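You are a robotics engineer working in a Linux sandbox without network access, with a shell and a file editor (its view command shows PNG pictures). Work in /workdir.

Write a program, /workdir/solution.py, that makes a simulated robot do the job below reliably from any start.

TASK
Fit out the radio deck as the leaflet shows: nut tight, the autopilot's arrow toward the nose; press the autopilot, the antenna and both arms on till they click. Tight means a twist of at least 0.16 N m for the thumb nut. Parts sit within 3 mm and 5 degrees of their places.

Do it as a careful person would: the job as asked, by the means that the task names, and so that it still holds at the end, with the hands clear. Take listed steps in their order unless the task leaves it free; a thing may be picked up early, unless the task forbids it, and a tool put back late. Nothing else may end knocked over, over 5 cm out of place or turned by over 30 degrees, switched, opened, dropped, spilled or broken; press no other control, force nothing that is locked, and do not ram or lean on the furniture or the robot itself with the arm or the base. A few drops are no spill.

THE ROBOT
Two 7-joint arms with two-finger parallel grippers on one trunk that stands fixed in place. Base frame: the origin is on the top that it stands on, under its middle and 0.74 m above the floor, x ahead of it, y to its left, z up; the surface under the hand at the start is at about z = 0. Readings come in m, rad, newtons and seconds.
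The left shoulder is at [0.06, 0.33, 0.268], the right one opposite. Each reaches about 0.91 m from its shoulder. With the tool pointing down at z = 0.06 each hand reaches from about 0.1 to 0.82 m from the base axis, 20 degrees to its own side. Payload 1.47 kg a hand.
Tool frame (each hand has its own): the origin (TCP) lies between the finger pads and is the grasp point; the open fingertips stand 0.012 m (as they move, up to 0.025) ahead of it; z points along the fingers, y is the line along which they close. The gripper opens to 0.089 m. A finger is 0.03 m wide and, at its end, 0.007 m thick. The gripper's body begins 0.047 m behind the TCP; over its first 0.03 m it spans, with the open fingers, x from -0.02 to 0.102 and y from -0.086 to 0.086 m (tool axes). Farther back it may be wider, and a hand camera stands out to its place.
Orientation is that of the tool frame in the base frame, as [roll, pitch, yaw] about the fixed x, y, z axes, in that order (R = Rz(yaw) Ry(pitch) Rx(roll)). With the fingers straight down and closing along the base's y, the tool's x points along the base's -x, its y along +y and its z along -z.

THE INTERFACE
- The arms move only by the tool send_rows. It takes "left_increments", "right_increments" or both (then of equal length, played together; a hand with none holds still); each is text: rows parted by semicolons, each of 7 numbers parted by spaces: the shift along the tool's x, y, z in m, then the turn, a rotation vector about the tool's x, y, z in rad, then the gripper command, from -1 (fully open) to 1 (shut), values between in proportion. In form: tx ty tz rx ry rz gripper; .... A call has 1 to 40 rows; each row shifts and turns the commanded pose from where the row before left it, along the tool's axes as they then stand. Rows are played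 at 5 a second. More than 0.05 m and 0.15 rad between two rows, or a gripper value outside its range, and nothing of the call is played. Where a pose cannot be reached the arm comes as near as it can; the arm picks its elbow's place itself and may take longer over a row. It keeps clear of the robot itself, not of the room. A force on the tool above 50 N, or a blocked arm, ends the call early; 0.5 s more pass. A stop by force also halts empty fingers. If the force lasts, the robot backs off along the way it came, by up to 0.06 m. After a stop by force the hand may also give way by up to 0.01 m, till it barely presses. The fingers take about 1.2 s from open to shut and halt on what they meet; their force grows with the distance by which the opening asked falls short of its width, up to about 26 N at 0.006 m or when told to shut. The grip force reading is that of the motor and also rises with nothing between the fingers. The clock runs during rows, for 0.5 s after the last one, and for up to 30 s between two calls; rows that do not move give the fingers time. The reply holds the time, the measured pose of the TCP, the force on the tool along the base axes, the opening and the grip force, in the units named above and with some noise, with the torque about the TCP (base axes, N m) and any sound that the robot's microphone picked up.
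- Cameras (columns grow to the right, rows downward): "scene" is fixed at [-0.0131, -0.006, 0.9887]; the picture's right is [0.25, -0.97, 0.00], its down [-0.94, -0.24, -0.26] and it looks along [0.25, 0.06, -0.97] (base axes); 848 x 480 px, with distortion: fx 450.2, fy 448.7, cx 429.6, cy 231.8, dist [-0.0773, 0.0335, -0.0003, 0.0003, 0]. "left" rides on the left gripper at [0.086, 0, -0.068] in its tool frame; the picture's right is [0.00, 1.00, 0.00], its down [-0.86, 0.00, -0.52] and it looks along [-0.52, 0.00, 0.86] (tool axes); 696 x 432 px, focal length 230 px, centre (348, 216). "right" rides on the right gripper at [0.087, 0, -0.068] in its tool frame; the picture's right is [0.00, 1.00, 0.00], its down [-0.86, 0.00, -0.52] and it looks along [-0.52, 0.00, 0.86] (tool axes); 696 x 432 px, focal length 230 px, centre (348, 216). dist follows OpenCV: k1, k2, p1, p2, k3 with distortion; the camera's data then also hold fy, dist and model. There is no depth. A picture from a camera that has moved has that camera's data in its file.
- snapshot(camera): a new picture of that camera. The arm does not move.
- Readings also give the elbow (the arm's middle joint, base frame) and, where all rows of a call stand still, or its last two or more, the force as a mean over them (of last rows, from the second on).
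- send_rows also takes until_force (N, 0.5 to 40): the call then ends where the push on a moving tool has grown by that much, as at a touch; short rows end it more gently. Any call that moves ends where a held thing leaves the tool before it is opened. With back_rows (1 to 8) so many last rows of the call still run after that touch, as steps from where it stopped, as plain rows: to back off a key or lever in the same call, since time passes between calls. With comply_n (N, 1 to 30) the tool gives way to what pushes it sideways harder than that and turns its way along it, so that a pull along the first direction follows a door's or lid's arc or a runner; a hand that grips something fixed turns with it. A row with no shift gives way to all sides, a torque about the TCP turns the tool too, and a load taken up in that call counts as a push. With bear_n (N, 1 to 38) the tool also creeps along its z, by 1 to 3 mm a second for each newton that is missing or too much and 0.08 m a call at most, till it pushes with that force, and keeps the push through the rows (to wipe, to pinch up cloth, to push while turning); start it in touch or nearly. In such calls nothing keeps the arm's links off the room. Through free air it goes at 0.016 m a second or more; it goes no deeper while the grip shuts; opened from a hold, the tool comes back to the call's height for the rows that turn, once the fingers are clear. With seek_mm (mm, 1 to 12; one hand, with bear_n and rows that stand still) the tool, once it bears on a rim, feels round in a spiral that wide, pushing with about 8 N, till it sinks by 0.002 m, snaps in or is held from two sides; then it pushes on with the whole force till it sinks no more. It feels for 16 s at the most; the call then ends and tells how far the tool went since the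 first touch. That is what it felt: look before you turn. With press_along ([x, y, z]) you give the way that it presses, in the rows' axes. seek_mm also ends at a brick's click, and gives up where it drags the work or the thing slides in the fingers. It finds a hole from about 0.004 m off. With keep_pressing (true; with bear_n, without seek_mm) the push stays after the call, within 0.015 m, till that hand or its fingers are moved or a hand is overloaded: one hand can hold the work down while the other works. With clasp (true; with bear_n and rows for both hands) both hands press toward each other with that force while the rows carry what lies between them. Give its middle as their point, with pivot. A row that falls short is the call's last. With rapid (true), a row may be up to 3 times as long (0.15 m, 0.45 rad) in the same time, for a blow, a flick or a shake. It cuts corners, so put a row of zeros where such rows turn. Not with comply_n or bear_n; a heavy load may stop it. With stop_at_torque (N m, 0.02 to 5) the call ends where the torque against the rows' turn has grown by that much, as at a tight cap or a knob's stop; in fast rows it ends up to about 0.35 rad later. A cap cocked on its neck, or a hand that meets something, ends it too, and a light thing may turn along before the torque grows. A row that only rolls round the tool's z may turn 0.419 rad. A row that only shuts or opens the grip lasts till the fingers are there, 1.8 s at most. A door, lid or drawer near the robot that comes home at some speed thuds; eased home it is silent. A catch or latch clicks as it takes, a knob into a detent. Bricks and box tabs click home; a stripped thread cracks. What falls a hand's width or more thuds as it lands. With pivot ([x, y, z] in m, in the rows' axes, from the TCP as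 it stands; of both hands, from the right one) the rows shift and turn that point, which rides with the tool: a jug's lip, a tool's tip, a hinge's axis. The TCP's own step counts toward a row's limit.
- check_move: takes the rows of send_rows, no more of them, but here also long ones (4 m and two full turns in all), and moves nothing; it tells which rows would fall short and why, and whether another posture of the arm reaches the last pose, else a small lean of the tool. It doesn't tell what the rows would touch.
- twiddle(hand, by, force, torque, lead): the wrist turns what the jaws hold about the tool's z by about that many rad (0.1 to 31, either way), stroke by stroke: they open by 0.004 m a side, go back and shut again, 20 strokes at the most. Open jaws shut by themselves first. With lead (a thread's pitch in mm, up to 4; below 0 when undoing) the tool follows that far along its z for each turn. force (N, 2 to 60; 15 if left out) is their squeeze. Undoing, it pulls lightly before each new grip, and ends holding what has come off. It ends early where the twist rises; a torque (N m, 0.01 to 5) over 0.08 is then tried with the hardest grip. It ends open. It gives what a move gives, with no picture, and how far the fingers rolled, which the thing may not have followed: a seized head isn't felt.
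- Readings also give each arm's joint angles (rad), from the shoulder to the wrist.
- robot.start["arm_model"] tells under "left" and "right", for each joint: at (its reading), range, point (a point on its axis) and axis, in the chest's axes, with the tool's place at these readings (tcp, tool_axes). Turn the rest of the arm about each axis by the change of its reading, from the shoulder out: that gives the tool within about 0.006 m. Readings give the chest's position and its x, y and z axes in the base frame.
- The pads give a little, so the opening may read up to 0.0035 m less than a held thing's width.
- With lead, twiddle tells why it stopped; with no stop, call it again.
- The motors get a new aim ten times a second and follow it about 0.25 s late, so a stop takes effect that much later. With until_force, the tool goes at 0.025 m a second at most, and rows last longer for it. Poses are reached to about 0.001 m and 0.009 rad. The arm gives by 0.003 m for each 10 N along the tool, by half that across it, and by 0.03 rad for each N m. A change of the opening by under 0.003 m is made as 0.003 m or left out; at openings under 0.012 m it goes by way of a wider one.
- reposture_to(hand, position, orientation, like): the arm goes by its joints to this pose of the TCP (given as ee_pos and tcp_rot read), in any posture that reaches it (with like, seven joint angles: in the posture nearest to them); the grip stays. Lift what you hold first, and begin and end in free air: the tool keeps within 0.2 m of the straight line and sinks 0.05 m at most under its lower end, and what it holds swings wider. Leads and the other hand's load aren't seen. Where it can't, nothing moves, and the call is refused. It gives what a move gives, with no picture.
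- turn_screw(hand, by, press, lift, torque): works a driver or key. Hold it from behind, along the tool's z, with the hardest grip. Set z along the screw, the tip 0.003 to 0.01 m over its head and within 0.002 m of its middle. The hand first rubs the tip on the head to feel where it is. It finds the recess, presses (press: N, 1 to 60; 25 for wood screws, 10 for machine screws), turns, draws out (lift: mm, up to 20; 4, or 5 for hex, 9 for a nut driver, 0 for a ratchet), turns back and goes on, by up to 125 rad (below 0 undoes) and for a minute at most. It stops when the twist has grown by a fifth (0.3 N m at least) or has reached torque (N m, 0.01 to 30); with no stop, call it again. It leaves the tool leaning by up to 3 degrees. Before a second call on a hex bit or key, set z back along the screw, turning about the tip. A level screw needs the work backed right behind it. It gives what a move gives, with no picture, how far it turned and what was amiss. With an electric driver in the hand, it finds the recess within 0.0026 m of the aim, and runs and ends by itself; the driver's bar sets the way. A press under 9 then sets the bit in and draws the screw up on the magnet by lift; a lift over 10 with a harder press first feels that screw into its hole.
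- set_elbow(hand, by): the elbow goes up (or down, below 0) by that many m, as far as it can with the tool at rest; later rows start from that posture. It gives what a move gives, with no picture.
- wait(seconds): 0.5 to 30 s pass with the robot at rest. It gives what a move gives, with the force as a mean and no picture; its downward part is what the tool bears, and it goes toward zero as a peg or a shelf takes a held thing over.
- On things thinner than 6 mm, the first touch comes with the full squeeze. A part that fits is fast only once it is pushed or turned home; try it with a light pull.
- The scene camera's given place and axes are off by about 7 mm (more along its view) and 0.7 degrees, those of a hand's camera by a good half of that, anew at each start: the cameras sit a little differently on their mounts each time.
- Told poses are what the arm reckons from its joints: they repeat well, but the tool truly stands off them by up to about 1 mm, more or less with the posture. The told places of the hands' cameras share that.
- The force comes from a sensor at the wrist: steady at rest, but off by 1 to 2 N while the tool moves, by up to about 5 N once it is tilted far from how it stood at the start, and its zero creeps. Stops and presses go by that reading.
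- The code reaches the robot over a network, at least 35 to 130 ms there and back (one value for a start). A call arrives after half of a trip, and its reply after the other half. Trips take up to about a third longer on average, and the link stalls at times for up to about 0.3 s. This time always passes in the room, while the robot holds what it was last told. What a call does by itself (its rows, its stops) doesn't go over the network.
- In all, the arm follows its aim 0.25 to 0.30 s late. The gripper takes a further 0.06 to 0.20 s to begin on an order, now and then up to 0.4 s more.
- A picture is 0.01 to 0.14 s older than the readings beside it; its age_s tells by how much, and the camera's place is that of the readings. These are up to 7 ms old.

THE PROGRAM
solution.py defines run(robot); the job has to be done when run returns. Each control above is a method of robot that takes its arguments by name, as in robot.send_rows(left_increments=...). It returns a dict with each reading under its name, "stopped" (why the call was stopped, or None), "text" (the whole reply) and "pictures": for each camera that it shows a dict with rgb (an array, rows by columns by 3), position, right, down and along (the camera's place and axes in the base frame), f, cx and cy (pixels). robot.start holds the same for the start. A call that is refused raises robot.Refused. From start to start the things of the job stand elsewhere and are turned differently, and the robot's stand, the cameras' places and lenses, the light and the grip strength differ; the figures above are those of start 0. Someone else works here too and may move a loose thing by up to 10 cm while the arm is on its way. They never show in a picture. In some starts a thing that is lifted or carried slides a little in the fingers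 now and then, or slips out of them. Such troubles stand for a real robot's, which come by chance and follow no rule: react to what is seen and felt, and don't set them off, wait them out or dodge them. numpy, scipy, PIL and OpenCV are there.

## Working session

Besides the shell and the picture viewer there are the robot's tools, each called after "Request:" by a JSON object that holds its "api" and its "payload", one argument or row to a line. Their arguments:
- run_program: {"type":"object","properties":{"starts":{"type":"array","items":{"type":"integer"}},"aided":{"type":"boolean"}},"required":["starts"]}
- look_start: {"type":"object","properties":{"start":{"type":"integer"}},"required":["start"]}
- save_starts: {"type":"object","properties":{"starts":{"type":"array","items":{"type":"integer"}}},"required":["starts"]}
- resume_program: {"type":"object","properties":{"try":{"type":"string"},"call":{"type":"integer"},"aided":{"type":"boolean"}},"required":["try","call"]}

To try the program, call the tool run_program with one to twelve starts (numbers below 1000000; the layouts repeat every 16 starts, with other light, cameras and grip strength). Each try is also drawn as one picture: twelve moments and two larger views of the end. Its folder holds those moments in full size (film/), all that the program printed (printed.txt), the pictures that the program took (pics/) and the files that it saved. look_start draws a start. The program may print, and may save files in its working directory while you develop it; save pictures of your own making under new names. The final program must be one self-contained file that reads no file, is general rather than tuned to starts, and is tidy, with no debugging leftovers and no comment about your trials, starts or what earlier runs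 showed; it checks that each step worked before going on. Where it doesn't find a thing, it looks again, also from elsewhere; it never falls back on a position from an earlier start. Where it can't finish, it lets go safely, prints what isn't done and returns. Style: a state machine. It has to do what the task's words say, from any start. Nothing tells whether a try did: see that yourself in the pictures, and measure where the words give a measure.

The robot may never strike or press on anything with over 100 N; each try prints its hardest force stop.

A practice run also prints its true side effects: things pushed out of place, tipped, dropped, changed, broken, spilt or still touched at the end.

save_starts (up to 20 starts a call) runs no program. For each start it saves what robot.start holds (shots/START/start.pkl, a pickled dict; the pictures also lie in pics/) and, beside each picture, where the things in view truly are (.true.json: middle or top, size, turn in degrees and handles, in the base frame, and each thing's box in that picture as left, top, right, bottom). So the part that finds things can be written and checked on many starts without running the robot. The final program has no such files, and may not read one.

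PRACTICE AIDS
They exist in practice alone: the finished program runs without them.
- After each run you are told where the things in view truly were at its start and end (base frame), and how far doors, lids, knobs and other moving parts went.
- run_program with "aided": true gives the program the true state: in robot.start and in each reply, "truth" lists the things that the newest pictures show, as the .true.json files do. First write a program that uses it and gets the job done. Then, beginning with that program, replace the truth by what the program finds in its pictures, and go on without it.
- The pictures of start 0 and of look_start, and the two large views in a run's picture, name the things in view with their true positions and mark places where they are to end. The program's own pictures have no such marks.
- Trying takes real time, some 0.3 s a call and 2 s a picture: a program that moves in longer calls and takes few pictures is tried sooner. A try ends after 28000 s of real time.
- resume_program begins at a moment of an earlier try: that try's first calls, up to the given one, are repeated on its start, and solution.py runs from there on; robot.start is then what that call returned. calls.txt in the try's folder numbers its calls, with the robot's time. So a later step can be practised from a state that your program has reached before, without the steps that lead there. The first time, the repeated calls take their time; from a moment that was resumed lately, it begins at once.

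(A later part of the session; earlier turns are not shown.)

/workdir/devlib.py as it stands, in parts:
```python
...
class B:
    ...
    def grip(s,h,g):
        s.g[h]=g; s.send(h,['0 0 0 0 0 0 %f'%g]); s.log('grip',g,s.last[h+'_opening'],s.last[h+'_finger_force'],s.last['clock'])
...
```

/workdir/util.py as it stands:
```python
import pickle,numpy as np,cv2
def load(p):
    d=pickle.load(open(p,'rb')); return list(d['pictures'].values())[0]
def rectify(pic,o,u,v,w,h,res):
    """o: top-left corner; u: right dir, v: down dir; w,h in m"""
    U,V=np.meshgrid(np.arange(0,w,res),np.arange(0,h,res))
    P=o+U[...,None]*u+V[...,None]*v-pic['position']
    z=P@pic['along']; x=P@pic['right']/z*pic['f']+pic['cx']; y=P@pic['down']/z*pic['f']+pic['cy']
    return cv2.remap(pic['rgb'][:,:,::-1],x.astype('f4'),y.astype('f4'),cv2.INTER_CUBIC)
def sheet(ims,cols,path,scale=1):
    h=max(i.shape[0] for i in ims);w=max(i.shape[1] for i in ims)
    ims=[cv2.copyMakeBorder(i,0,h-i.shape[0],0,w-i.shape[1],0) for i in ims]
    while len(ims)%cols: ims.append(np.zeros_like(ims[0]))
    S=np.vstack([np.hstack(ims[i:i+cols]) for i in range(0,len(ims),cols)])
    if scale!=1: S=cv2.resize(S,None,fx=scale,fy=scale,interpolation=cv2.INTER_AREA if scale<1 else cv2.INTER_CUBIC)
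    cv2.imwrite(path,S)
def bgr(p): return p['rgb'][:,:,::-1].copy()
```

```bash
cd /workdir; grep -v "None\|want" $(ls -d runs/*_start* | tail -1)/log.txt | grep -v "^left_\|^l$\|^clock" | cut -c1-160 | head -50;  python3 - <<'EOF'
from util import *
def virt(p,c,half,n=330):
    a=c-p['position']; a/=np.linalg.norm(a); u=np.array([1.,0,0]); v=np.cross(a,u)
    return rectify(p,c-u*half-v*half*0.8,u,v,2*half,1.6*half,2*half/n)
ims=[]
for nm in ['servo','bar','arm','nut','antenna']:
    for k in [0,1,2,3,4,5]:
        im=virt(load(f'runs/008_start4/{nm}_{k}.pkl'),np.array([0.36,0.12,0.325 if nm=='servo' else 0.337]),0.05 if nm in('bar','antenna','servo') else 0.025)
        ims.append(cv2.convertScaleAbs(im,alpha=1.8))
sheet(ims,6,f'view/a.png')
EOF
```

```text
refused [ 0.36       -0.04473533  0.37573544] [ 0.13 -0.22  0.    2.71  1.91  1.8  -2.48] it found no way there; nothing moved
grip -1.0 0.0887 0.1 37.6
grip -0.011235955056179803 0.0449 0.1 42.5
grip 0.7303370786516854 0.0116 0.1 50.4
grip 0.1910112359550561 0.0355 0.1 71.5
grip 1 0.0201 23.7 77.8
m r [0.36   0.1646 0.2568] err [ 0.3 -2.8 17.2] [-32. -14.   0.] stopped in row 4 (right hand): the arm was blocked; the commanded pose is now the measured one 
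grip 0.1910112359550561 0.036 0.1 114.7
grip 0.348314606741573 0.0292 0.0 132.6
grip 1 0.0133 23.7 138.7
m l [ 0.255  -0.101   0.0327] err [ 0.1 -0.2  1.3] [ 2.  1. -2.] stopped in row 6 (left hand): the force on the tool changed by as much as was asked; the comman
grip 0.348314606741573 0.0284 0.0 174.8
grip 0.3707865168539325 0.0284 0.1 192.6
grip 1 0.0121 24.0 199.1

m l [0.205  0.095  0.0452] err [ 0.5 -0.4  2.9] [-2.  0.  1.] stopped in row 6 (left hand): the force on the tool changed by as much as was asked; the commanded
grip 0.3707865168539325 0.0275 0.0 233.3
grip 0.0786516853932584 0.0408 0.0 252.1
grip 1 0.0245 24.4 258.4

grip 0.0786516853932584 0.0417 0.0 294.1
grip -0.303370786516854 0.0585 0.0 314.7
grip 1 0.0417 23.6 321.6
grip -0.303370786516854 0.0585 0.1 357.0
```

View /workdir/view/a.png

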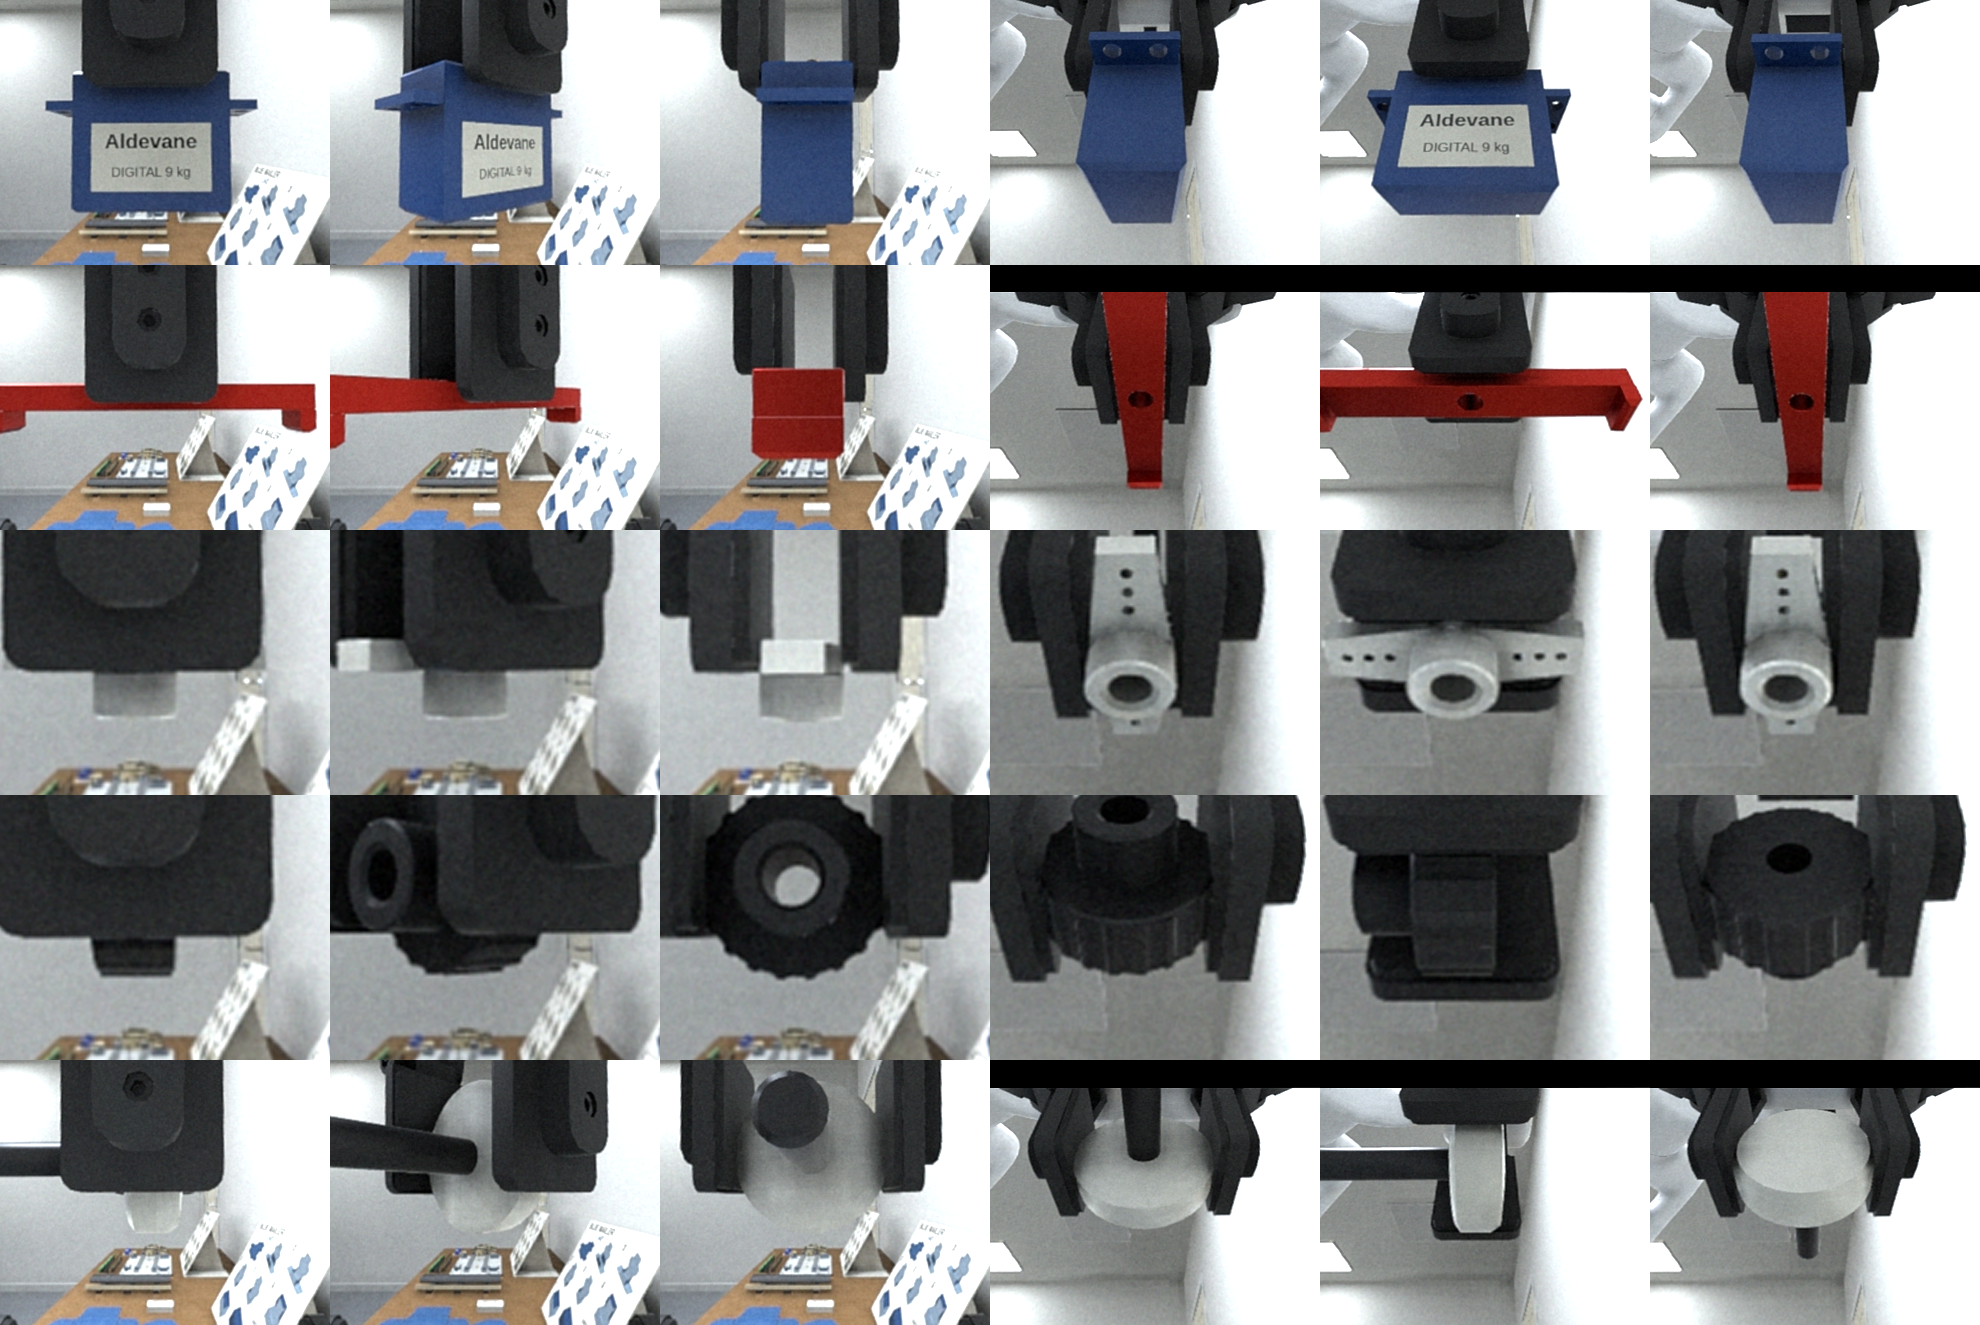

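```bash
mkdir -p /workdir/src; cd /workdir
cat > src/a_geom.py <<'EOF'
# ---------------------------------------------------------------- geometry

X, Y, Z = np.eye(3)
rad = np.radians


def unit(v):
    return np.asarray(v, float) / np.linalg.norm(v)


def skew(v):
    return np.array([[0, -v[2], v[1]], [v[2], 0, -v[0]], [-v[1], v[0], 0]])


def turn(vector):
    """Rotation matrix of a rotation vector."""
    angle = np.linalg.norm(vector)
    if angle < 1e-12:
        return np.eye(3)
    k = skew(np.asarray(vector) / angle)
    return np.eye(3) + np.sin(angle) * k + (1 - np.cos(angle)) * k @ k


def turn_vector(matrix):
    return Rotation.from_matrix(matrix).as_rotvec()


def pose(place=(0, 0, 0), axes=None):
    t = np.eye(4)
    t[:3, 3] = place
    if axes is not None:
        t[:3, :3] = axes
    return t


def flat_pose(x, y, yaw, z=0.0):
    return pose((x, y, z), turn(Z * yaw))


def twist(v):
    """Pose of three shifts and a rotation vector."""
    return pose(v[:3], turn(v[3:6]))


def inverse(t):
    return pose(-t[:3, :3].T @ t[:3, 3], t[:3, :3].T)


def apply(t, points):
    return np.asarray(points) @ t[:3, :3].T + t[:3, 3]


def shifted(t, by):
    return pose(by) @ t


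def wrap(angle):
    return (angle + np.pi) % (2 * np.pi) - np.pi


def angle_between(a, b):
    return float(np.arccos(np.clip(unit(a) @ unit(b), -1, 1)))


def rectangle(sx, sy, cx=0.0, cy=0.0):
    return np.array([(-1, -1), (1, -1), (1, 1), (-1, 1)]) * (sx / 2, sy / 2) + (cx, cy)


def circle(diameter, cx=0.0, cy=0.0, sides=20):
    a = np.arange(sides) * 2 * np.pi / sides
    return np.c_[np.cos(a), np.sin(a)] * diameter / 2 * 1.008 + (cx, cy)


class Solid:
    """A convex body of one colour through outlines at given heights, in mm; a mark is a thin patch on a face."""

    def __init__(self, colour, layers, axes=(0, 1, 2), mark=False):
        rings = np.array([np.c_[outline, np.full(len(outline), z)] for outline, z in layers]) / 1000
        self.rings = rings[:, :, np.argsort(axes)]
        self.colour, self.mark = colour, mark
        self.corners = self.rings.reshape(-1, 3)
        low, high = self.rings[:-1], self.rings[1:]
        sides = np.cross(np.roll(high, -1, 1) - low, high - np.roll(low, -1, 1))
        lids = [np.cross(r - r.mean(0), np.roll(r, -1, 0) - r.mean(0)).sum(0) for r in self.rings[[0, -1]]]
        normals = np.vstack([sides.reshape(-1, 3), lids])
        anchors = np.vstack([low.reshape(-1, 3), self.rings[[0, -1], 0]])
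        normals *= np.sign(((anchors - self.corners.mean(0)) * normals).sum(1))[:, None]
        self.normals = normals / np.linalg.norm(normals, axis=1)[:, None]
        self.offsets = (self.normals * anchors).sum(1)
        count = self.rings.shape[1]
        walls = self.normals[:-2].reshape(-1, count, 3)
        bands = np.concatenate([np.tile(self.normals[-2], (1, count, 1)), walls, np.tile(self.normals[-1], (1, count, 1))])
        around = np.stack([self.rings, np.roll(self.rings, -1, 1), bands[:-1], bands[1:]], 2)
        upright = np.stack([low, high, walls, np.roll(walls, 1, 1)], 2)
        self.edges = around[-1] if mark else np.concatenate([around, upright]).reshape(-1, 4, 3)


def prism(colour, outline, z0, z1, axes=(0, 1, 2)):
    return Solid(colour, [(outline, z0), (outline, z1)], axes)


def mark(colour, outline, z, side=1, axes=(0, 1, 2)):
    return Solid(colour, [(outline, z - 0.05 * side), (outline, z + 0.05 * side)], axes, mark=True)


def block(colour, sx, sy, profile, cx=0.0, cy=0.0):
    """A box whose profile lists heights and how far the walls are drawn in there."""
    return Solid(colour, [(rectangle(sx - 2 * k, sy - 2 * k, cx, cy), z) for z, k in profile])


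def lathe(colour, profile, cx=0.0, cy=0.0, sides=20):
    """A round body whose profile lists heights and diameters."""
    return Solid(colour, [(circle(d, cx, cy, sides), z) for z, d in profile])


class Shape:
    """A union of convex solids."""

    def __init__(self, solids):
        self.solids = solids
        self.normals = np.vstack([s.normals for s in solids])
        self.offsets = np.concatenate([s.offsets for s in solids])
        counts = [len(s.offsets) for s in solids]
        self.first = np.cumsum([0] + counts[:-1])
        self.colours = np.array([s.colour for s in solids])
        self.edges = np.concatenate([s.edges for s in solids])
        self.corners = np.vstack([s.corners for s in solids if not s.mark] or [solids[0].corners])
        self.middle = (self.corners.min(0) + self.corners.max(0)) / 2
        self.radius = np.linalg.norm(self.corners - self.middle, axis=1).max()
        self.centres = np.array([s.corners.mean(0) for s in solids])
        self.radii = np.array([np.linalg.norm(s.corners - c, axis=1).max() for s, c in zip(solids, self.centres)])

    def cast(self, eye, rays):
        """First hits of rays from the eye: the multiple of each ray, the colour and the normal there."""
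        depth = np.full(len(rays), np.inf)
        colour = np.full(len(rays), NOTHING)
        normal = np.zeros((len(rays), 3))
        offset = self.centres - eye
        along = offset @ rays.T / np.linalg.norm(rays, axis=1)
        near = (offset ** 2).sum(1)[:, None] - along ** 2 < self.radii[:, None] ** 2
        for solid, mask in zip(self.solids, near):
            index = np.flatnonzero(mask)
            if not len(index):
                continue
            slope = rays[index] @ solid.normals.T
            slope[slope == 0] = 1e-12
            t = (solid.offsets - solid.normals @ eye) / slope
            entries = np.where(slope < 0, t, -np.inf)
            enter = entries.max(1)
            hit = (enter < np.where(slope > 0, t, np.inf).min(1)) & (enter > 0) & (enter < depth[index])
            index = index[hit]
            depth[index], colour[index] = enter[hit], solid.colour
            normal[index] = solid.normals[entries[hit].argmax(1)]
        return depth, colour, normal

    def gap(self, points):
        """Distance of each point from the shape (a lower bound; below zero inside)."""
        heights = points @ self.normals.T - self.offsets
        return np.maximum.reduceat(heights, self.first, axis=1).min(1)
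EOF
cat > src/a_head.py <<'EOF'
import warnings

import cv2
import numpy as np
from scipy import ndimage
from scipy.spatial.transform import Rotation

EOF
cat > src/c_edges.py <<'EOF'
# ---------------------------------------------------------------- fitting shapes to the edges in pictures

def cast_scene(scene, rays):
    """Casts rays from the origin at a list of (shape, pose in the camera's frame)."""
    depth, colour, normal = np.full(len(rays), np.inf), np.full(len(rays), NOTHING), np.zeros((len(rays), 3))
    for shape, t in scene:
        d, c, n = shape.cast(-t[:3, :3].T @ t[:3, 3], rays @ t[:3, :3])
        nearer = d < depth
        depth[nearer], colour[nearer], normal[nearer] = d[nearer], c[nearer], n[nearer] @ t[:3, :3].T
    return depth, colour, normal


class Outline:
    """Points on the edges of a shape that a picture should show, and where the picture has those edges."""

    def __init__(self, view, shape, t, others=(), spacing=3.0):
        self.view = view
        a, b, na, nb = shape.edges.transpose(1, 0, 2)
        eye = -t[:3, :3].T @ t[:3, 3]
        front_a, front_b = ((eye - a) * na).sum(1) > 0, ((eye - a) * nb).sum(1) > 0
        ca, cb = apply(t, a), apply(t, b)
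        use = (front_a != front_b) | (front_a & ((na * nb).sum(1) < 0.5))
        use = np.flatnonzero(use & (ca[:, 2] > 0.01) & (cb[:, 2] > 0.01))
        lengths = np.minimum(np.linalg.norm(view.project(ca[use]) - view.project(cb[use]), axis=1), 900)
        ends = np.cumsum(lengths)
        at = np.arange(spacing / 2, ends[-1] if len(ends) else 0, spacing)
        k = np.searchsorted(ends, at)
        self.edge, self.share = use[k], ((ends[k] - at) / lengths[k])[:, None]
        self.points = self.on(shape)
        seen = apply(t, self.points)
        self.pixels = view.project(seen)
        tangent = view.project(seen + 1e-3 * (cb - ca)[self.edge]) - self.pixels
        self.normals = tangent[:, ::-1] * (1, -1) / np.linalg.norm(tangent, axis=1)[:, None]
        self.keep(view.inside(self.pixels, 4))
        probes = self.pixels + np.array([-2.4, -0.3, 0.3, 2.4])[:, None, None] * self.normals
        depth, colour, normal = cast_scene([(shape, t), *others], view.rays(probes.reshape(-1, 2)))
        depth, colour, normal = np.minimum(depth, 9).reshape(4, -1), colour.reshape(4, -1), normal.reshape(4, -1, 3)
        own = apply(t, self.points)[:, 2]
        unhidden = np.maximum(depth[1], depth[2]) > own - 0.002
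        unhidden &= np.minimum(depth[1], depth[2]) > own - 0.004
        step = np.abs(depth[1] - depth[2]) > 0.004
        crease = (normal[1] * normal[2]).sum(1) < 0.6
        alone = (colour[0] == colour[1]) & (colour[2] == colour[3]) & (colour != UNKNOWN).all(0)
        self.contrast = PALETTE[colour[2]] - PALETTE[colour[1]]
        self.sides = colour[1:3].T
        self.keep(unhidden & alone & ((colour[1] != colour[2]) | step | crease))

    def on(self, shape):
        a, b = shape.edges[self.edge, 0], shape.edges[self.edge, 1]
        return a * self.share + b * (1 - self.share)

    def keep(self, mask):
        for name, value in list(vars(self).items()):
            if name != 'view':
                setattr(self, name, value[mask])

    def search(self, t, reach):
        """Looks across each edge, within reach (pixels) of where the pose t puts it, for the picture's edge."""
        pixels = self.view.project(apply(t, self.points))
        if not len(pixels):
            self.found, self.weights = pixels, np.zeros(0)
            return
        steps = np.arange(-reach - 1.5, reach + 1.6, 0.5)
        tangents = self.normals[:, ::-1] * (1, -1)
        line = pixels[:, None] + steps[:, None] * self.normals[:, None]
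        profile = sum(self.view.sample(line + k * tangents[:, None]) for k in (-1, 0, 1)) / 3
        slope = (profile[:, 4:] + profile[:, 3:-1] - profile[:, 1:-3] - profile[:, :-4]) / 3
        steps = steps[2:-2]
        strength = np.linalg.norm(slope, axis=2)
        size = np.linalg.norm(self.contrast, axis=1)
        agreement = (slope * self.contrast[:, None]).sum(2) / (strength * size[:, None] + 1e-6)
        known = (size > 45) & (self.sides != NOTHING).all(1)
        liking = np.where(known[:, None], np.clip(0.45 + agreement, 0.08, 1), np.clip(0.85 + 0.3 * agreement, 0, 1))
        peak = (strength[:, 1:-1] >= strength[:, :-2]) & (strength[:, 1:-1] > strength[:, 2:])
        merit = np.sqrt(strength) * liking * np.exp(-0.5 * (steps / (0.7 * reach + 0.5)) ** 2)
        best = (merit[:, 1:-1] * peak).argmax(1)
        rows = np.arange(len(best))
        low, top, high = (strength[rows, best + k] for k in range(3))
        offset = steps[best + 1] + 0.25 * np.clip((high - low) / np.maximum(2 * top - low - high, 1e-6), -1, 1)
        self.found = pixels + offset[:, None] * self.normals
        clarity = np.maximum(top - 1.5 * self.view.grain, 0)
        self.weights = peak[rows, best] * liking[rows, best + 1] * clarity / (clarity + 4 * self.view.grain)

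    def misses(self, t, points=None):
        seen = self.view.project(apply(t, self.points if points is None else points))
        return ((seen - self.found) * self.normals).sum(1)

    def support(self, t):
        """The share of the edges between different colours that the picture bears out."""
        plain = self.sides[:, 0] != self.sides[:, 1]
        good = (np.abs(self.misses(t)) < 1.0) & (self.weights > 0.15)
        return good[plain].sum() / max(plain.sum(), 8)


def fit(targets, spread, reaches, spacing=3.0):
    """Finds the parameters with which shapes lie on the edges of pictures.

    Each target is (view, shape, placing, others): placing(parameters) is the shape's pose in the camera's frame and
    others(parameters) what else stands there. The parameters are expected to be zero, give or take the spread.
    Returns them, their covariance and each target's support.
    """
    spread = np.asarray(spread, float)
    x = np.zeros(len(spread))
    nudges = np.eye(len(x)) * 1e-5
    for k, reach in enumerate(reaches):
        if k < 2 or k == len(reaches) - 2:
            outlines = [Outline(view, shape, placing(x), others(x), spacing) for view, shape, placing, others in targets]
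        slopes = []
        for outline, (_, _, placing, _) in zip(outlines, targets):
            outline.search(placing(x), reach)
            base = outline.misses(placing(x))
            slopes.append(np.column_stack([base] + [(outline.misses(placing(x + n)) - base) / 1e-5 for n in nudges]))
        slopes, sure = np.vstack(slopes), np.concatenate([o.weights for o in outlines])
        base, jacobian = slopes[:, 0], slopes[:, 1:]
        step = np.zeros(len(x))
        for width in np.geomspace(reach, max(0.25 * reach, 0.45), 6):
            weights = sure / (1 + ((base + jacobian @ step) / width) ** 2) ** 2
            normal = jacobian.T @ (weights[:, None] * jacobian) + np.diag(spread ** -2)
            step = -np.linalg.solve(normal, jacobian.T @ (weights * base) + x / spread ** 2)
        x = x + step
    return x, np.linalg.inv(normal), [o.support(t[2](x)) for o, t in zip(outlines, targets)]
EOF
cat > dimfit.py <<'EOF'
"""dev: fit dims"""
import pickle,glob,sys
exec(open('/workdir/src/a_head.py').read())
np.set_printoptions(suppress=True,linewidth=200,precision=3)
NOTHING,UNKNOWN,TABLE,WOOD,CHAR,GREY,SKY,BLUE,RED,ORANGE,BLACK,WHITE,STEEL,GOLD=range(14)
PALETTE=np.array([(115,122,120),(30,30,30),(115,122,120),(175,158,115),(35,28,24),(60,62,70),(30,70,135),(25,45,90),(140,20,15),(170,75,35),(30,30,32),(175,175,172),(125,125,130),(140,110,30)],float)
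exec(open('/workdir/src/a_geom.py').read()); exec(open('/workdir/src/c_edges.py').read())
class View:
    def __init__(s,path):
        d=pickle.load(open(path,'rb')); s.hand,p=list(d['pictures'].items())[0]; s.name=path; s.state=d.get('state'); s.truth=d.get('truth')
        s.rgb=p['rgb'].astype('f4'); s.f=p['f']; s.c=np.array([p['cx'],p['cy']])-0.5
        s.told=pose(p['position'],Rotation.from_matrix(np.c_[p['right'],p['down'],p['along']]).as_matrix())
        g=s.rgb.mean(2); s.grain=max(0.6,np.median(np.abs(g-cv2.blur(g,(3,3))))*1.5)
    def project(s,P): return P[...,:2]/np.maximum(P[...,2:],1e-3)*s.f+s.c
    def rays(s,u): return np.c_[(u-s.c)/s.f,np.ones(len(u))]
    def inside(s,u,m): return (u[:,0]>m)&(u[:,1]>m)&(u[:,0]<s.rgb.shape[1]-1-m)&(u[:,1]<s.rgb.shape[0]-1-m)
    def sample(s,u): return cv2.remap(s.rgb,u.astype('f4'),None,cv2.INTER_CUBIC,borderMode=cv2.BORDER_REPLICATE)
    def tool(s,h): return pose(s.state[h+'_ee_pos'],Rotation.from_euler('xyz',s.state[h+'_tcp_rot']).as_matrix())
def draw(view,items,box=None,scale=3,gain=1.5):
    im=(view.rgb[:,:,::-1]*gain).clip(0,255).astype('u1')
    if box is None: box=(0,0,im.shape[1],im.shape[0])
    x0,y0,x1,y1=[int(b) for b in box]; x0=max(x0,0);y0=max(y0,0)
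    im=cv2.resize(im[y0:y1,x0:x1],None,fx=scale,fy=scale,interpolation=cv2.INTER_CUBIC)
    for o,t in items:
        u=(view.project(apply(t,o.points))+0.5-(x0,y0))*scale-0.5
        m=np.abs(o.misses(t))
        for p,e,w in zip(u,m,o.weights):
            cv2.circle(im,(int(round(p[0]*8)),int(round(p[1]*8))),8,(0,255,0) if e<0.6 and w>0.15 else (0,255,255) if w<=0.15 else (0,0,255),-1,cv2.LINE_AA,3)
    return im
def dimfit(P,free,targets,reaches,spacing=3,verbose=True):
    """P dict; free: name->spread; targets: list of (view, fn(P)->(shape,t,others))"""
    P=dict(P); P0=dict(P); names=list(free); sp=np.array([free[n] for n in names],float)
    for reach in reaches:
        O=[];rows=[]
        for v,fn in targets:
            sh,t,oth=fn(P); o=Outline(v,sh,t,oth,spacing); o.search(t,reach); O.append((o,t))
        base=np.concatenate([o.misses(t) for o,t in O]); sure=np.concatenate([o.weights for o,t in O]); J=[]
        for n in names:
            Q=dict(P); Q[n]+=0.01; c=[]
            for (v,fn),(o,_) in zip(targets,O):
                sh,t,_=fn(Q); c.append(o.misses(t,o.on(sh)))
            J.append((np.concatenate(c)-base)/0.01)
        J=np.array(J).T; x=np.array([P[n]-P0[n] for n in names]); step=np.zeros(len(x))
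        for width in np.geomspace(reach,max(0.25*reach,0.45),6):
            w=sure/(1+((base+J@step)/width)**2)**2
            N=J.T@(w[:,None]*J)+np.diag(sp**-2.); step=-np.linalg.solve(N,J.T@(w*base)+x/sp**2)
        for n,s_ in zip(names,step): P[n]+=s_
    sd=np.sqrt(np.diag(np.linalg.inv(N)))
    if verbose:
        r=base+J@step; print('n',len(r),'median miss',np.median(np.abs(r[sure>0.15])).round(3))
        print(' '.join(f'{n}={P[n]:.2f}({s_:.2f})' for n,s_ in zip(names,sd) if not n.startswith('_')))
    O=[]
    for v,fn in targets:
        sh,t,oth=fn(P); o=Outline(v,sh,t,oth,spacing); o.search(t,2); O.append((o,t))
    return P,O
def tw(P,k): return twist(np.array([P.get(k+str(i),0) for i in range(6)])/1000)
def six(k,a,b): return {k+str(i):(a if i<3 else b) for i in range(6)}
import functools
def cached(f):
    cache={}
    def g(P):
        key=tuple(P[k] for k in g.keys) if hasattr(g,'keys') else None
        if key is None:
            class Rec(dict):
                def __getitem__(s,k): seen.append(k); return dict.__getitem__(s,k)
            seen=[]; f(Rec(P)); g.keys=sorted(set(seen)); key=tuple(P[k] for k in g.keys)
        if key not in cache:
            if len(cache)>8: cache.clear()
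            cache[key]=f(P)
        return cache[key]
    return g
EOF
cat > fit_deck.py <<'EOF'
from dimfit import *
from util import sheet
D=dict(H=40,T=4,W=100,tail=-62,nose=230,tap=190,nw=70,sl=42,sw=22,s1=28,s2=-28,sx=0,stx=-9.5,sty=0,cd=14,ch=7,sd=6,sh=35,
  ay=84,aL=60,aW=46,aw=4,ah=10,al=13,by=144,bL=80,bW=44,bw=4,bh=10,bl=15,ky=203,kd=20,kh=28,kf=28,kfh=3,kb=11,pw=30,pl=46,ph=1.5,ly=198,lx=-24,lw=22,ll=11)
def cradle(y,L,W,w,h,l,H):
    out=[]
    for s in (-1,1):
        out.append(prism(GREY,rectangle(w,W,s*(L-w)/2,y),H,H+h))
        for r in (-1,1): out.append(prism(GREY,rectangle(l,w,s*(L-l)/2,y+r*(W-w)/2),H,H+h))
    return out
@cached
def deck(P):
    H=P['H'];W=P['W']/2
    ol=np.array([(-W,P['tail']),(W,P['tail']),(W,P['tap']),(P['nw']/2,P['nose']),(-P['nw']/2,P['nose']),(-W,P['tap'])])
    S=[prism(CHAR,ol,H-P['T'],H-0.1),mark(WOOD,ol,H-0.1)]
    S[0].edges=S[0].edges[:6]
    for y in (P['s1'],P['s2']): S.append(mark(CHAR,rectangle(P['sl'],P['sw'],P['sx'],y),H))
    S+=[lathe(STEEL,[(H,P['cd']),(H+P['ch'],P['cd'])],P['stx'],P['sty']),lathe(STEEL,[(H,P['sd']),(H+P['sh'],P['sd'])],P['stx'],P['sty'],12)]
    S+=cradle(P['ay'],P['aL'],P['aW'],P['aw'],P['ah'],P['al'],H)+cradle(P['by'],P['bL'],P['bW'],P['bw'],P['bh'],P['bl'],H)
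    S+=[lathe(GREY,[(H,P['kf']),(H+P['kfh'],P['kf'])],0,P['ky']),lathe(GREY,[(H,P['kd']),(H+P['kh'],P['kd'])],0,P['ky']),mark(BLACK,circle(P['kb'],0,P['ky']),H+P['kh'])]
    S+=[prism(SKY,rectangle(P['pl'],P['pw'],0,P['ay']),H,H+P['ph'])]
    return Shape(S)
def fingers_rough(w):
    return Shape([prism(UNKNOWN,rectangle(34,22,0,s*(w/2+10)),-30,27) for s in (-1,1)]+[prism(UNKNOWN,rectangle(40,60,0,s*(w/2+28)),-60,-5) for s in (-1,1)])
FR=fingers_rough(89)
if __name__=='__main__':
    V=[View(p) for p in sorted(glob.glob('runs/007_start0/deck*.pkl'))]
    print(len(V)); M=np.mean([inverse(v.tool('left'))@v.told for v in V],0); print(M.round(5))
    P=dict(D,dx=310.5,dy=41,da=0); P.update({k:0 for k in six('c',1,1)}); P['f']=0
    def mk(i,v):
        def fn(P):
            cam=v.told@tw(P,f'_v{i}')@tw(P,'c'); v.f=229.8+P['f']
            return deck(P),inverse(cam)@flat_pose(P['dx']/1000,P['dy']/1000,P['da']/1000),[(FR,inverse(M@tw(P,'c')))]
        return v,fn
    T=[mk(i,v) for i,v in enumerate(V)]
    free=dict(six('c',4,10),dx=10,dy=10,da=30)
    P,O=dimfit(P,free,T,[12,8,5,3])
    free.update({k:3 for k in D if k not in('sty','lx','ly','lw','ll')})
    P,O=dimfit(P,free,T,[6,5,4,3,3,2,2])
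    pickle.dump(P,open('deckP.pkl','wb'))
    sheet([draw(V[i],[O[i]],(50,0,650,330),1.6) for i in (0,3,7,9)],2,'view/a.png')
EOF
time python3 fit_deck.py
```

```text
11
[[ 0.001 -0.856 -0.517  0.086]
 [ 1.     0.001  0.001 -0.   ]
 [-0.    -0.517  0.856 -0.067]
 [ 0.     0.     0.     1.   ]]
n 9753 median miss 0.708
c0=-0.90(0.10) c1=7.55(0.13) c2=-9.56(0.06) c3=13.34(0.82) c4=12.57(0.52) c5=-1.94(0.31) dx=311.73(0.02) dy=40.76(0.03) da=0.46(0.22)
n 9611 median miss 0.134
c0=0.11(0.05) c1=4.89(1.16) c2=-6.74(1.92) c3=1.39(0.43) c4=7.46(0.25) c5=-4.61(0.17) dx=311.85(0.02) dy=40.50(0.11) da=0.64(0.18) H=42.10(2.25) T=4.00(3.00) W=96.20(0.04) tail=-54.98(0.12) nose=230.25(0.12) tap=190.17(0.27) nw=68.15(0.17) sl=40.65(0.08) sw=20.66(0.06) s1=28.16(0.12) s2=-27.81(0.12) sx=0.00(0.04) stx=-9.01(0.08) cd=12.09(0.17) ch=7.36(0.26) sd=5.84(0.17) sh=30.54(0.31) ay=84.16(0.11) aL=58.83(0.06) aW=44.78(0.07) aw=4.05(0.04) ah=6.30(0.09) al=14.96(0.08) by=144.19(0.11) bL=79.09(0.06) bW=43.03(0.07) bw=4.06(0.04) bh=8.19(0.08) bl=14.98(0.07) ky=202.27(0.12) kd=17.70(0.12) kh=20.53(0.15) kf=25.78(0.10) kfh=2.29(0.21) kb=10.17(0.17) pw=29.94(0.10) pl=44.16(0.09) ph=1.58(0.15)
real	0m4.795s
user	0m5.306s
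sys	0m0.300s
```

View /workdir/view/a.png

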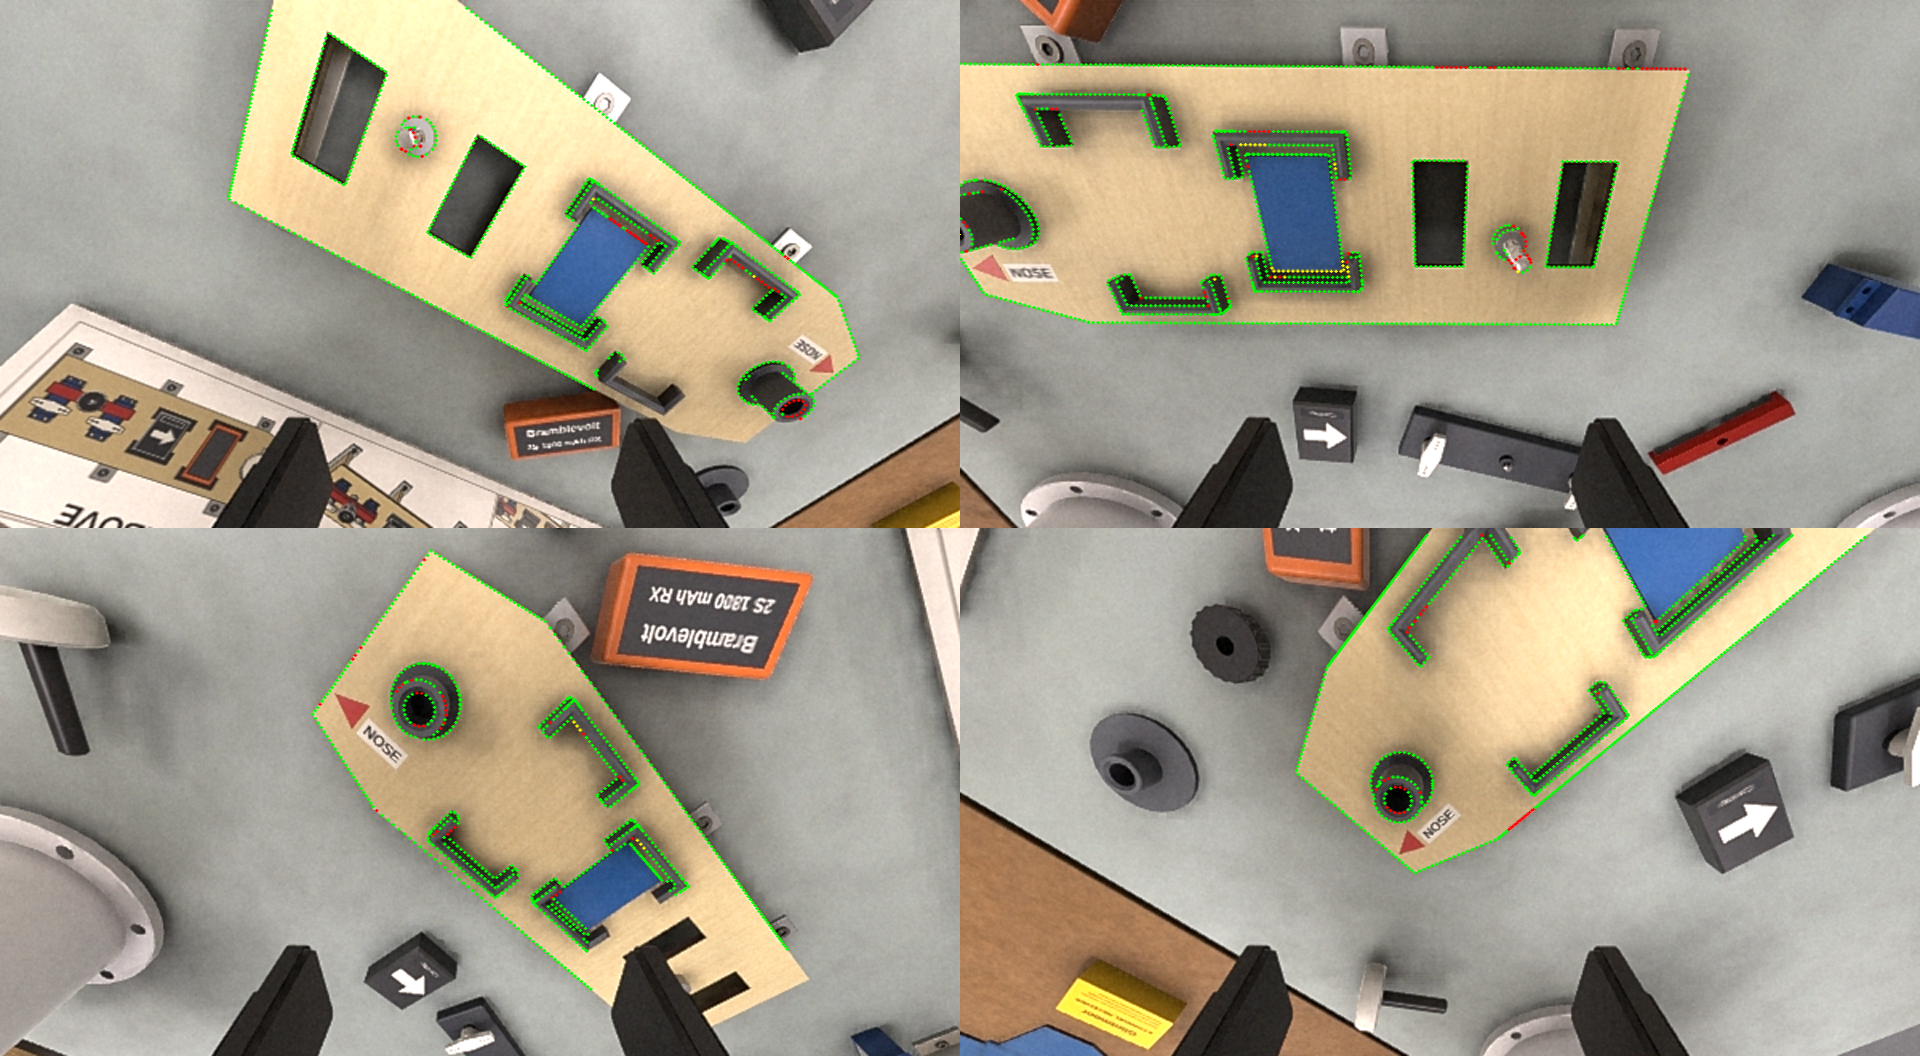

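```bash
cd /workdir; cat > fit_fing.py <<'EOF'
from fit_deck import *
P0=pickle.load(open('deckP.pkl','rb'))
idx=[0,1,2,3,4,5,6,16,17,18,19,20,21]
V=[View(f'runs/005_start0/deck{i:02d}.pkl') for i in idx]
M=np.mean([inverse(v.tool('right'))@v.told for v in V],0); print(M.round(5))
P=dict(P0); P.update(W=96,tail=-55,nose=230,tap=190,nw=68,s1=28,s2=-28,sx=0,ay=84,by=144,ky=202,H=40); P.update({k:0 for k in six('c',1,1)})
def mk(i,v):
    def fn(P):
        cam=v.told@tw(P,f'_v{i}')@tw(P,'c'); v.f=229.8+P['f']
        return deck(P),inverse(cam)@flat_pose(P['dx']/1000,P['dy']/1000,P['da']/1000),[(FR,inverse(M@tw(P,'c')))]
    return v,fn
T=[mk(i,v) for i,v in enumerate(V)]
free=dict(six('c',4,10),dx=10,dy=10,da=30,H=3)
P,O=dimfit(P,free,T,[12,8,5,3,2])
free.update({k:1 for k in D if k not in('H','sty','lx','ly','lw','ll','W','tail','nose','tap','nw','s1','s2','sx','ay','by','ky')}); free['f']=2
P,O=dimfit(P,free,T,[3,2,2])
P['f']=0; del free['f']
P,O=dimfit(P,free,T,[2,2])
pickle.dump(P,open('deckP2.pkl','wb'))
@cached
def fing(P):
    w=P['w'];tip=P['tip'];hw=P['fw']/2;r=P['r'];S=[]
    ol=np.array([(-hw,tip-P['len']),(hw,tip-P['len']),(hw,tip-r),(hw-0.3*r,tip-0.3*r),(hw-r,tip),(r-hw,tip),(0.3*r-hw,tip-0.3*r),(-hw,tip-r)])
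    bw=P['bw']/2;bt=tip-P['b0']
    bo=np.array([(-bw,tip-55),(bw,tip-55),(bw,bt-7),(bw-2,bt-2),(bw-7,bt),(7-bw,bt),(2-bw,bt-2),(-bw,bt-7)])
    for s in (-1,1):
        S.append(prism(BLACK,ol,s*w/2,s*(w/2+P['th']),(0,2,1)))
        S.append(prism(BLACK,bo,s*(w/2+P['th']),s*(w/2+P['th']+P['bth']),(0,2,1)))
        S.append(prism(UNKNOWN,rectangle(26,70,0,s*(w/2+P['th']+37)),tip-90,tip-36))
    return Shape(S)
G=[View(f'runs/005_start0/grip{g}.pkl') for g in [-1,-0.6,-0.2,0.2,0.5,0.75,1]]
ws=[88.9,70.7,52.8,36,22,10.9,0]; tips=[12,17.5,21,23.5,24.5,25,25]
Q=dict(P,fw=30,r=4,len=40,th=7,bw=18,b0=10,bth=5,dw=0)
for i in range(7): Q[f'tip{i}']=tips[i]
for k in six('e',1,1): Q[k]=0
def mk2(i,v):
    def fn(P):
        return fing(dict(P,w=ws[i]+P['dw'],tip=P[f'tip{i}'])),inverse(M@tw(P,'c')@tw(P,'e')),[]
    return v,fn
T2=[mk2(i,v) for i,v in enumerate(G)]
free=dict(fw=1,r=1,th=1,bw=2,b0=3,bth=2,dw=1,len=5,**{f'tip{i}':2 for i in range(7)},**six('e',0.5,1))
Q,O=dimfit(Q,free,T2,[6,4,3,2,2],2)
sheet([draw(G[i],[O[i]],(200,235,500,400),3,2.5) for i in (0,2,4,6)],2,'view/a.png')
EOF
time python3 fit_fing.py
```

```text
[[ 0.001 -0.856 -0.517  0.087]
 [ 1.     0.001  0.001  0.   ]
 [-0.    -0.517  0.856 -0.068]
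 [ 0.     0.     0.     1.   ]]
n 11954 median miss 0.231
c0=-2.84(0.04) c1=-3.32(0.09) c2=5.12(0.04) c3=-0.52(0.39) c4=-3.14(0.21) c5=1.69(0.14) dx=311.91(0.02) dy=39.52(0.02) da=0.65(0.17) H=34.64(0.05)
n 11957 median miss 0.205
c0=-2.86(0.04) c1=-3.18(0.09) c2=5.21(0.10) c3=0.04(0.41) c4=-3.12(0.21) c5=1.75(0.15) dx=311.93(0.03) dy=39.50(0.02) da=0.77(0.17) H=34.72(0.06) T=4.80(0.09) sl=40.57(0.08) sw=20.60(0.06) stx=-9.00(0.06) cd=11.93(0.13) ch=7.44(0.17) sd=6.00(0.11) sh=30.28(0.17) aL=58.73(0.06) aW=44.88(0.06) aw=4.00(0.04) ah=6.23(0.05) al=14.86(0.07) bL=78.90(0.06) bW=42.92(0.06) bw=4.00(0.04) bh=8.33(0.05) bl=14.87(0.07) kd=17.77(0.12) kh=20.31(0.10) kf=25.66(0.11) kfh=2.35(0.12) kb=10.05(0.28) pw=30.15(0.09) pl=43.97(0.11) ph=1.25(0.11) f=-0.24(0.20)
n 11941 median miss 0.206
c0=-2.86(0.04) c1=-3.23(0.09) c2=5.10(0.04) c3=-0.12(0.39) c4=-3.14(0.21) c5=1.73(0.14) dx=311.93(0.03) dy=39.50(0.02) da=0.77(0.17) H=34.68(0.06) T=4.82(0.09) sl=40.57(0.08) sw=20.60(0.06) stx=-9.00(0.06) cd=11.93(0.13) ch=7.47(0.17) sd=6.00(0.11) sh=30.28(0.16) aL=58.72(0.06) aW=44.87(0.06) aw=4.00(0.04) ah=6.24(0.05) al=14.87(0.07) bL=78.90(0.06) bW=42.93(0.06) bw=4.00(0.04) bh=8.33(0.05) bl=14.89(0.07) kd=17.75(0.12) kh=20.32(0.10) kf=25.64(0.11) kfh=2.35(0.13) kb=9.96(0.28) pw=30.12(0.09) pl=43.98(0.11) ph=1.26(0.11)
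n 3692 median miss 0.28
fw=29.34(0.11) r=2.14(0.24) th=7.35(0.04) bw=14.93(0.28) b0=7.26(0.20) bth=6.52(0.07) dw=-0.11(0.06) len=39.05(0.10) tip0=10.64(0.43) tip1=16.12(0.43) tip2=20.35(0.44) tip3=23.84(0.44) tip4=24.56(0.44) tip5=24.50(0.44) tip6=23.75(0.44) e0=-0.21(0.08) e1=0.68(0.24) e2=0.76(0.36) e3=-0.22(0.92) e4=-0.48(0.68) e5=0.50(0.56)
real	0m5.326s
user	0m6.265s
sys	0m0.223s
```

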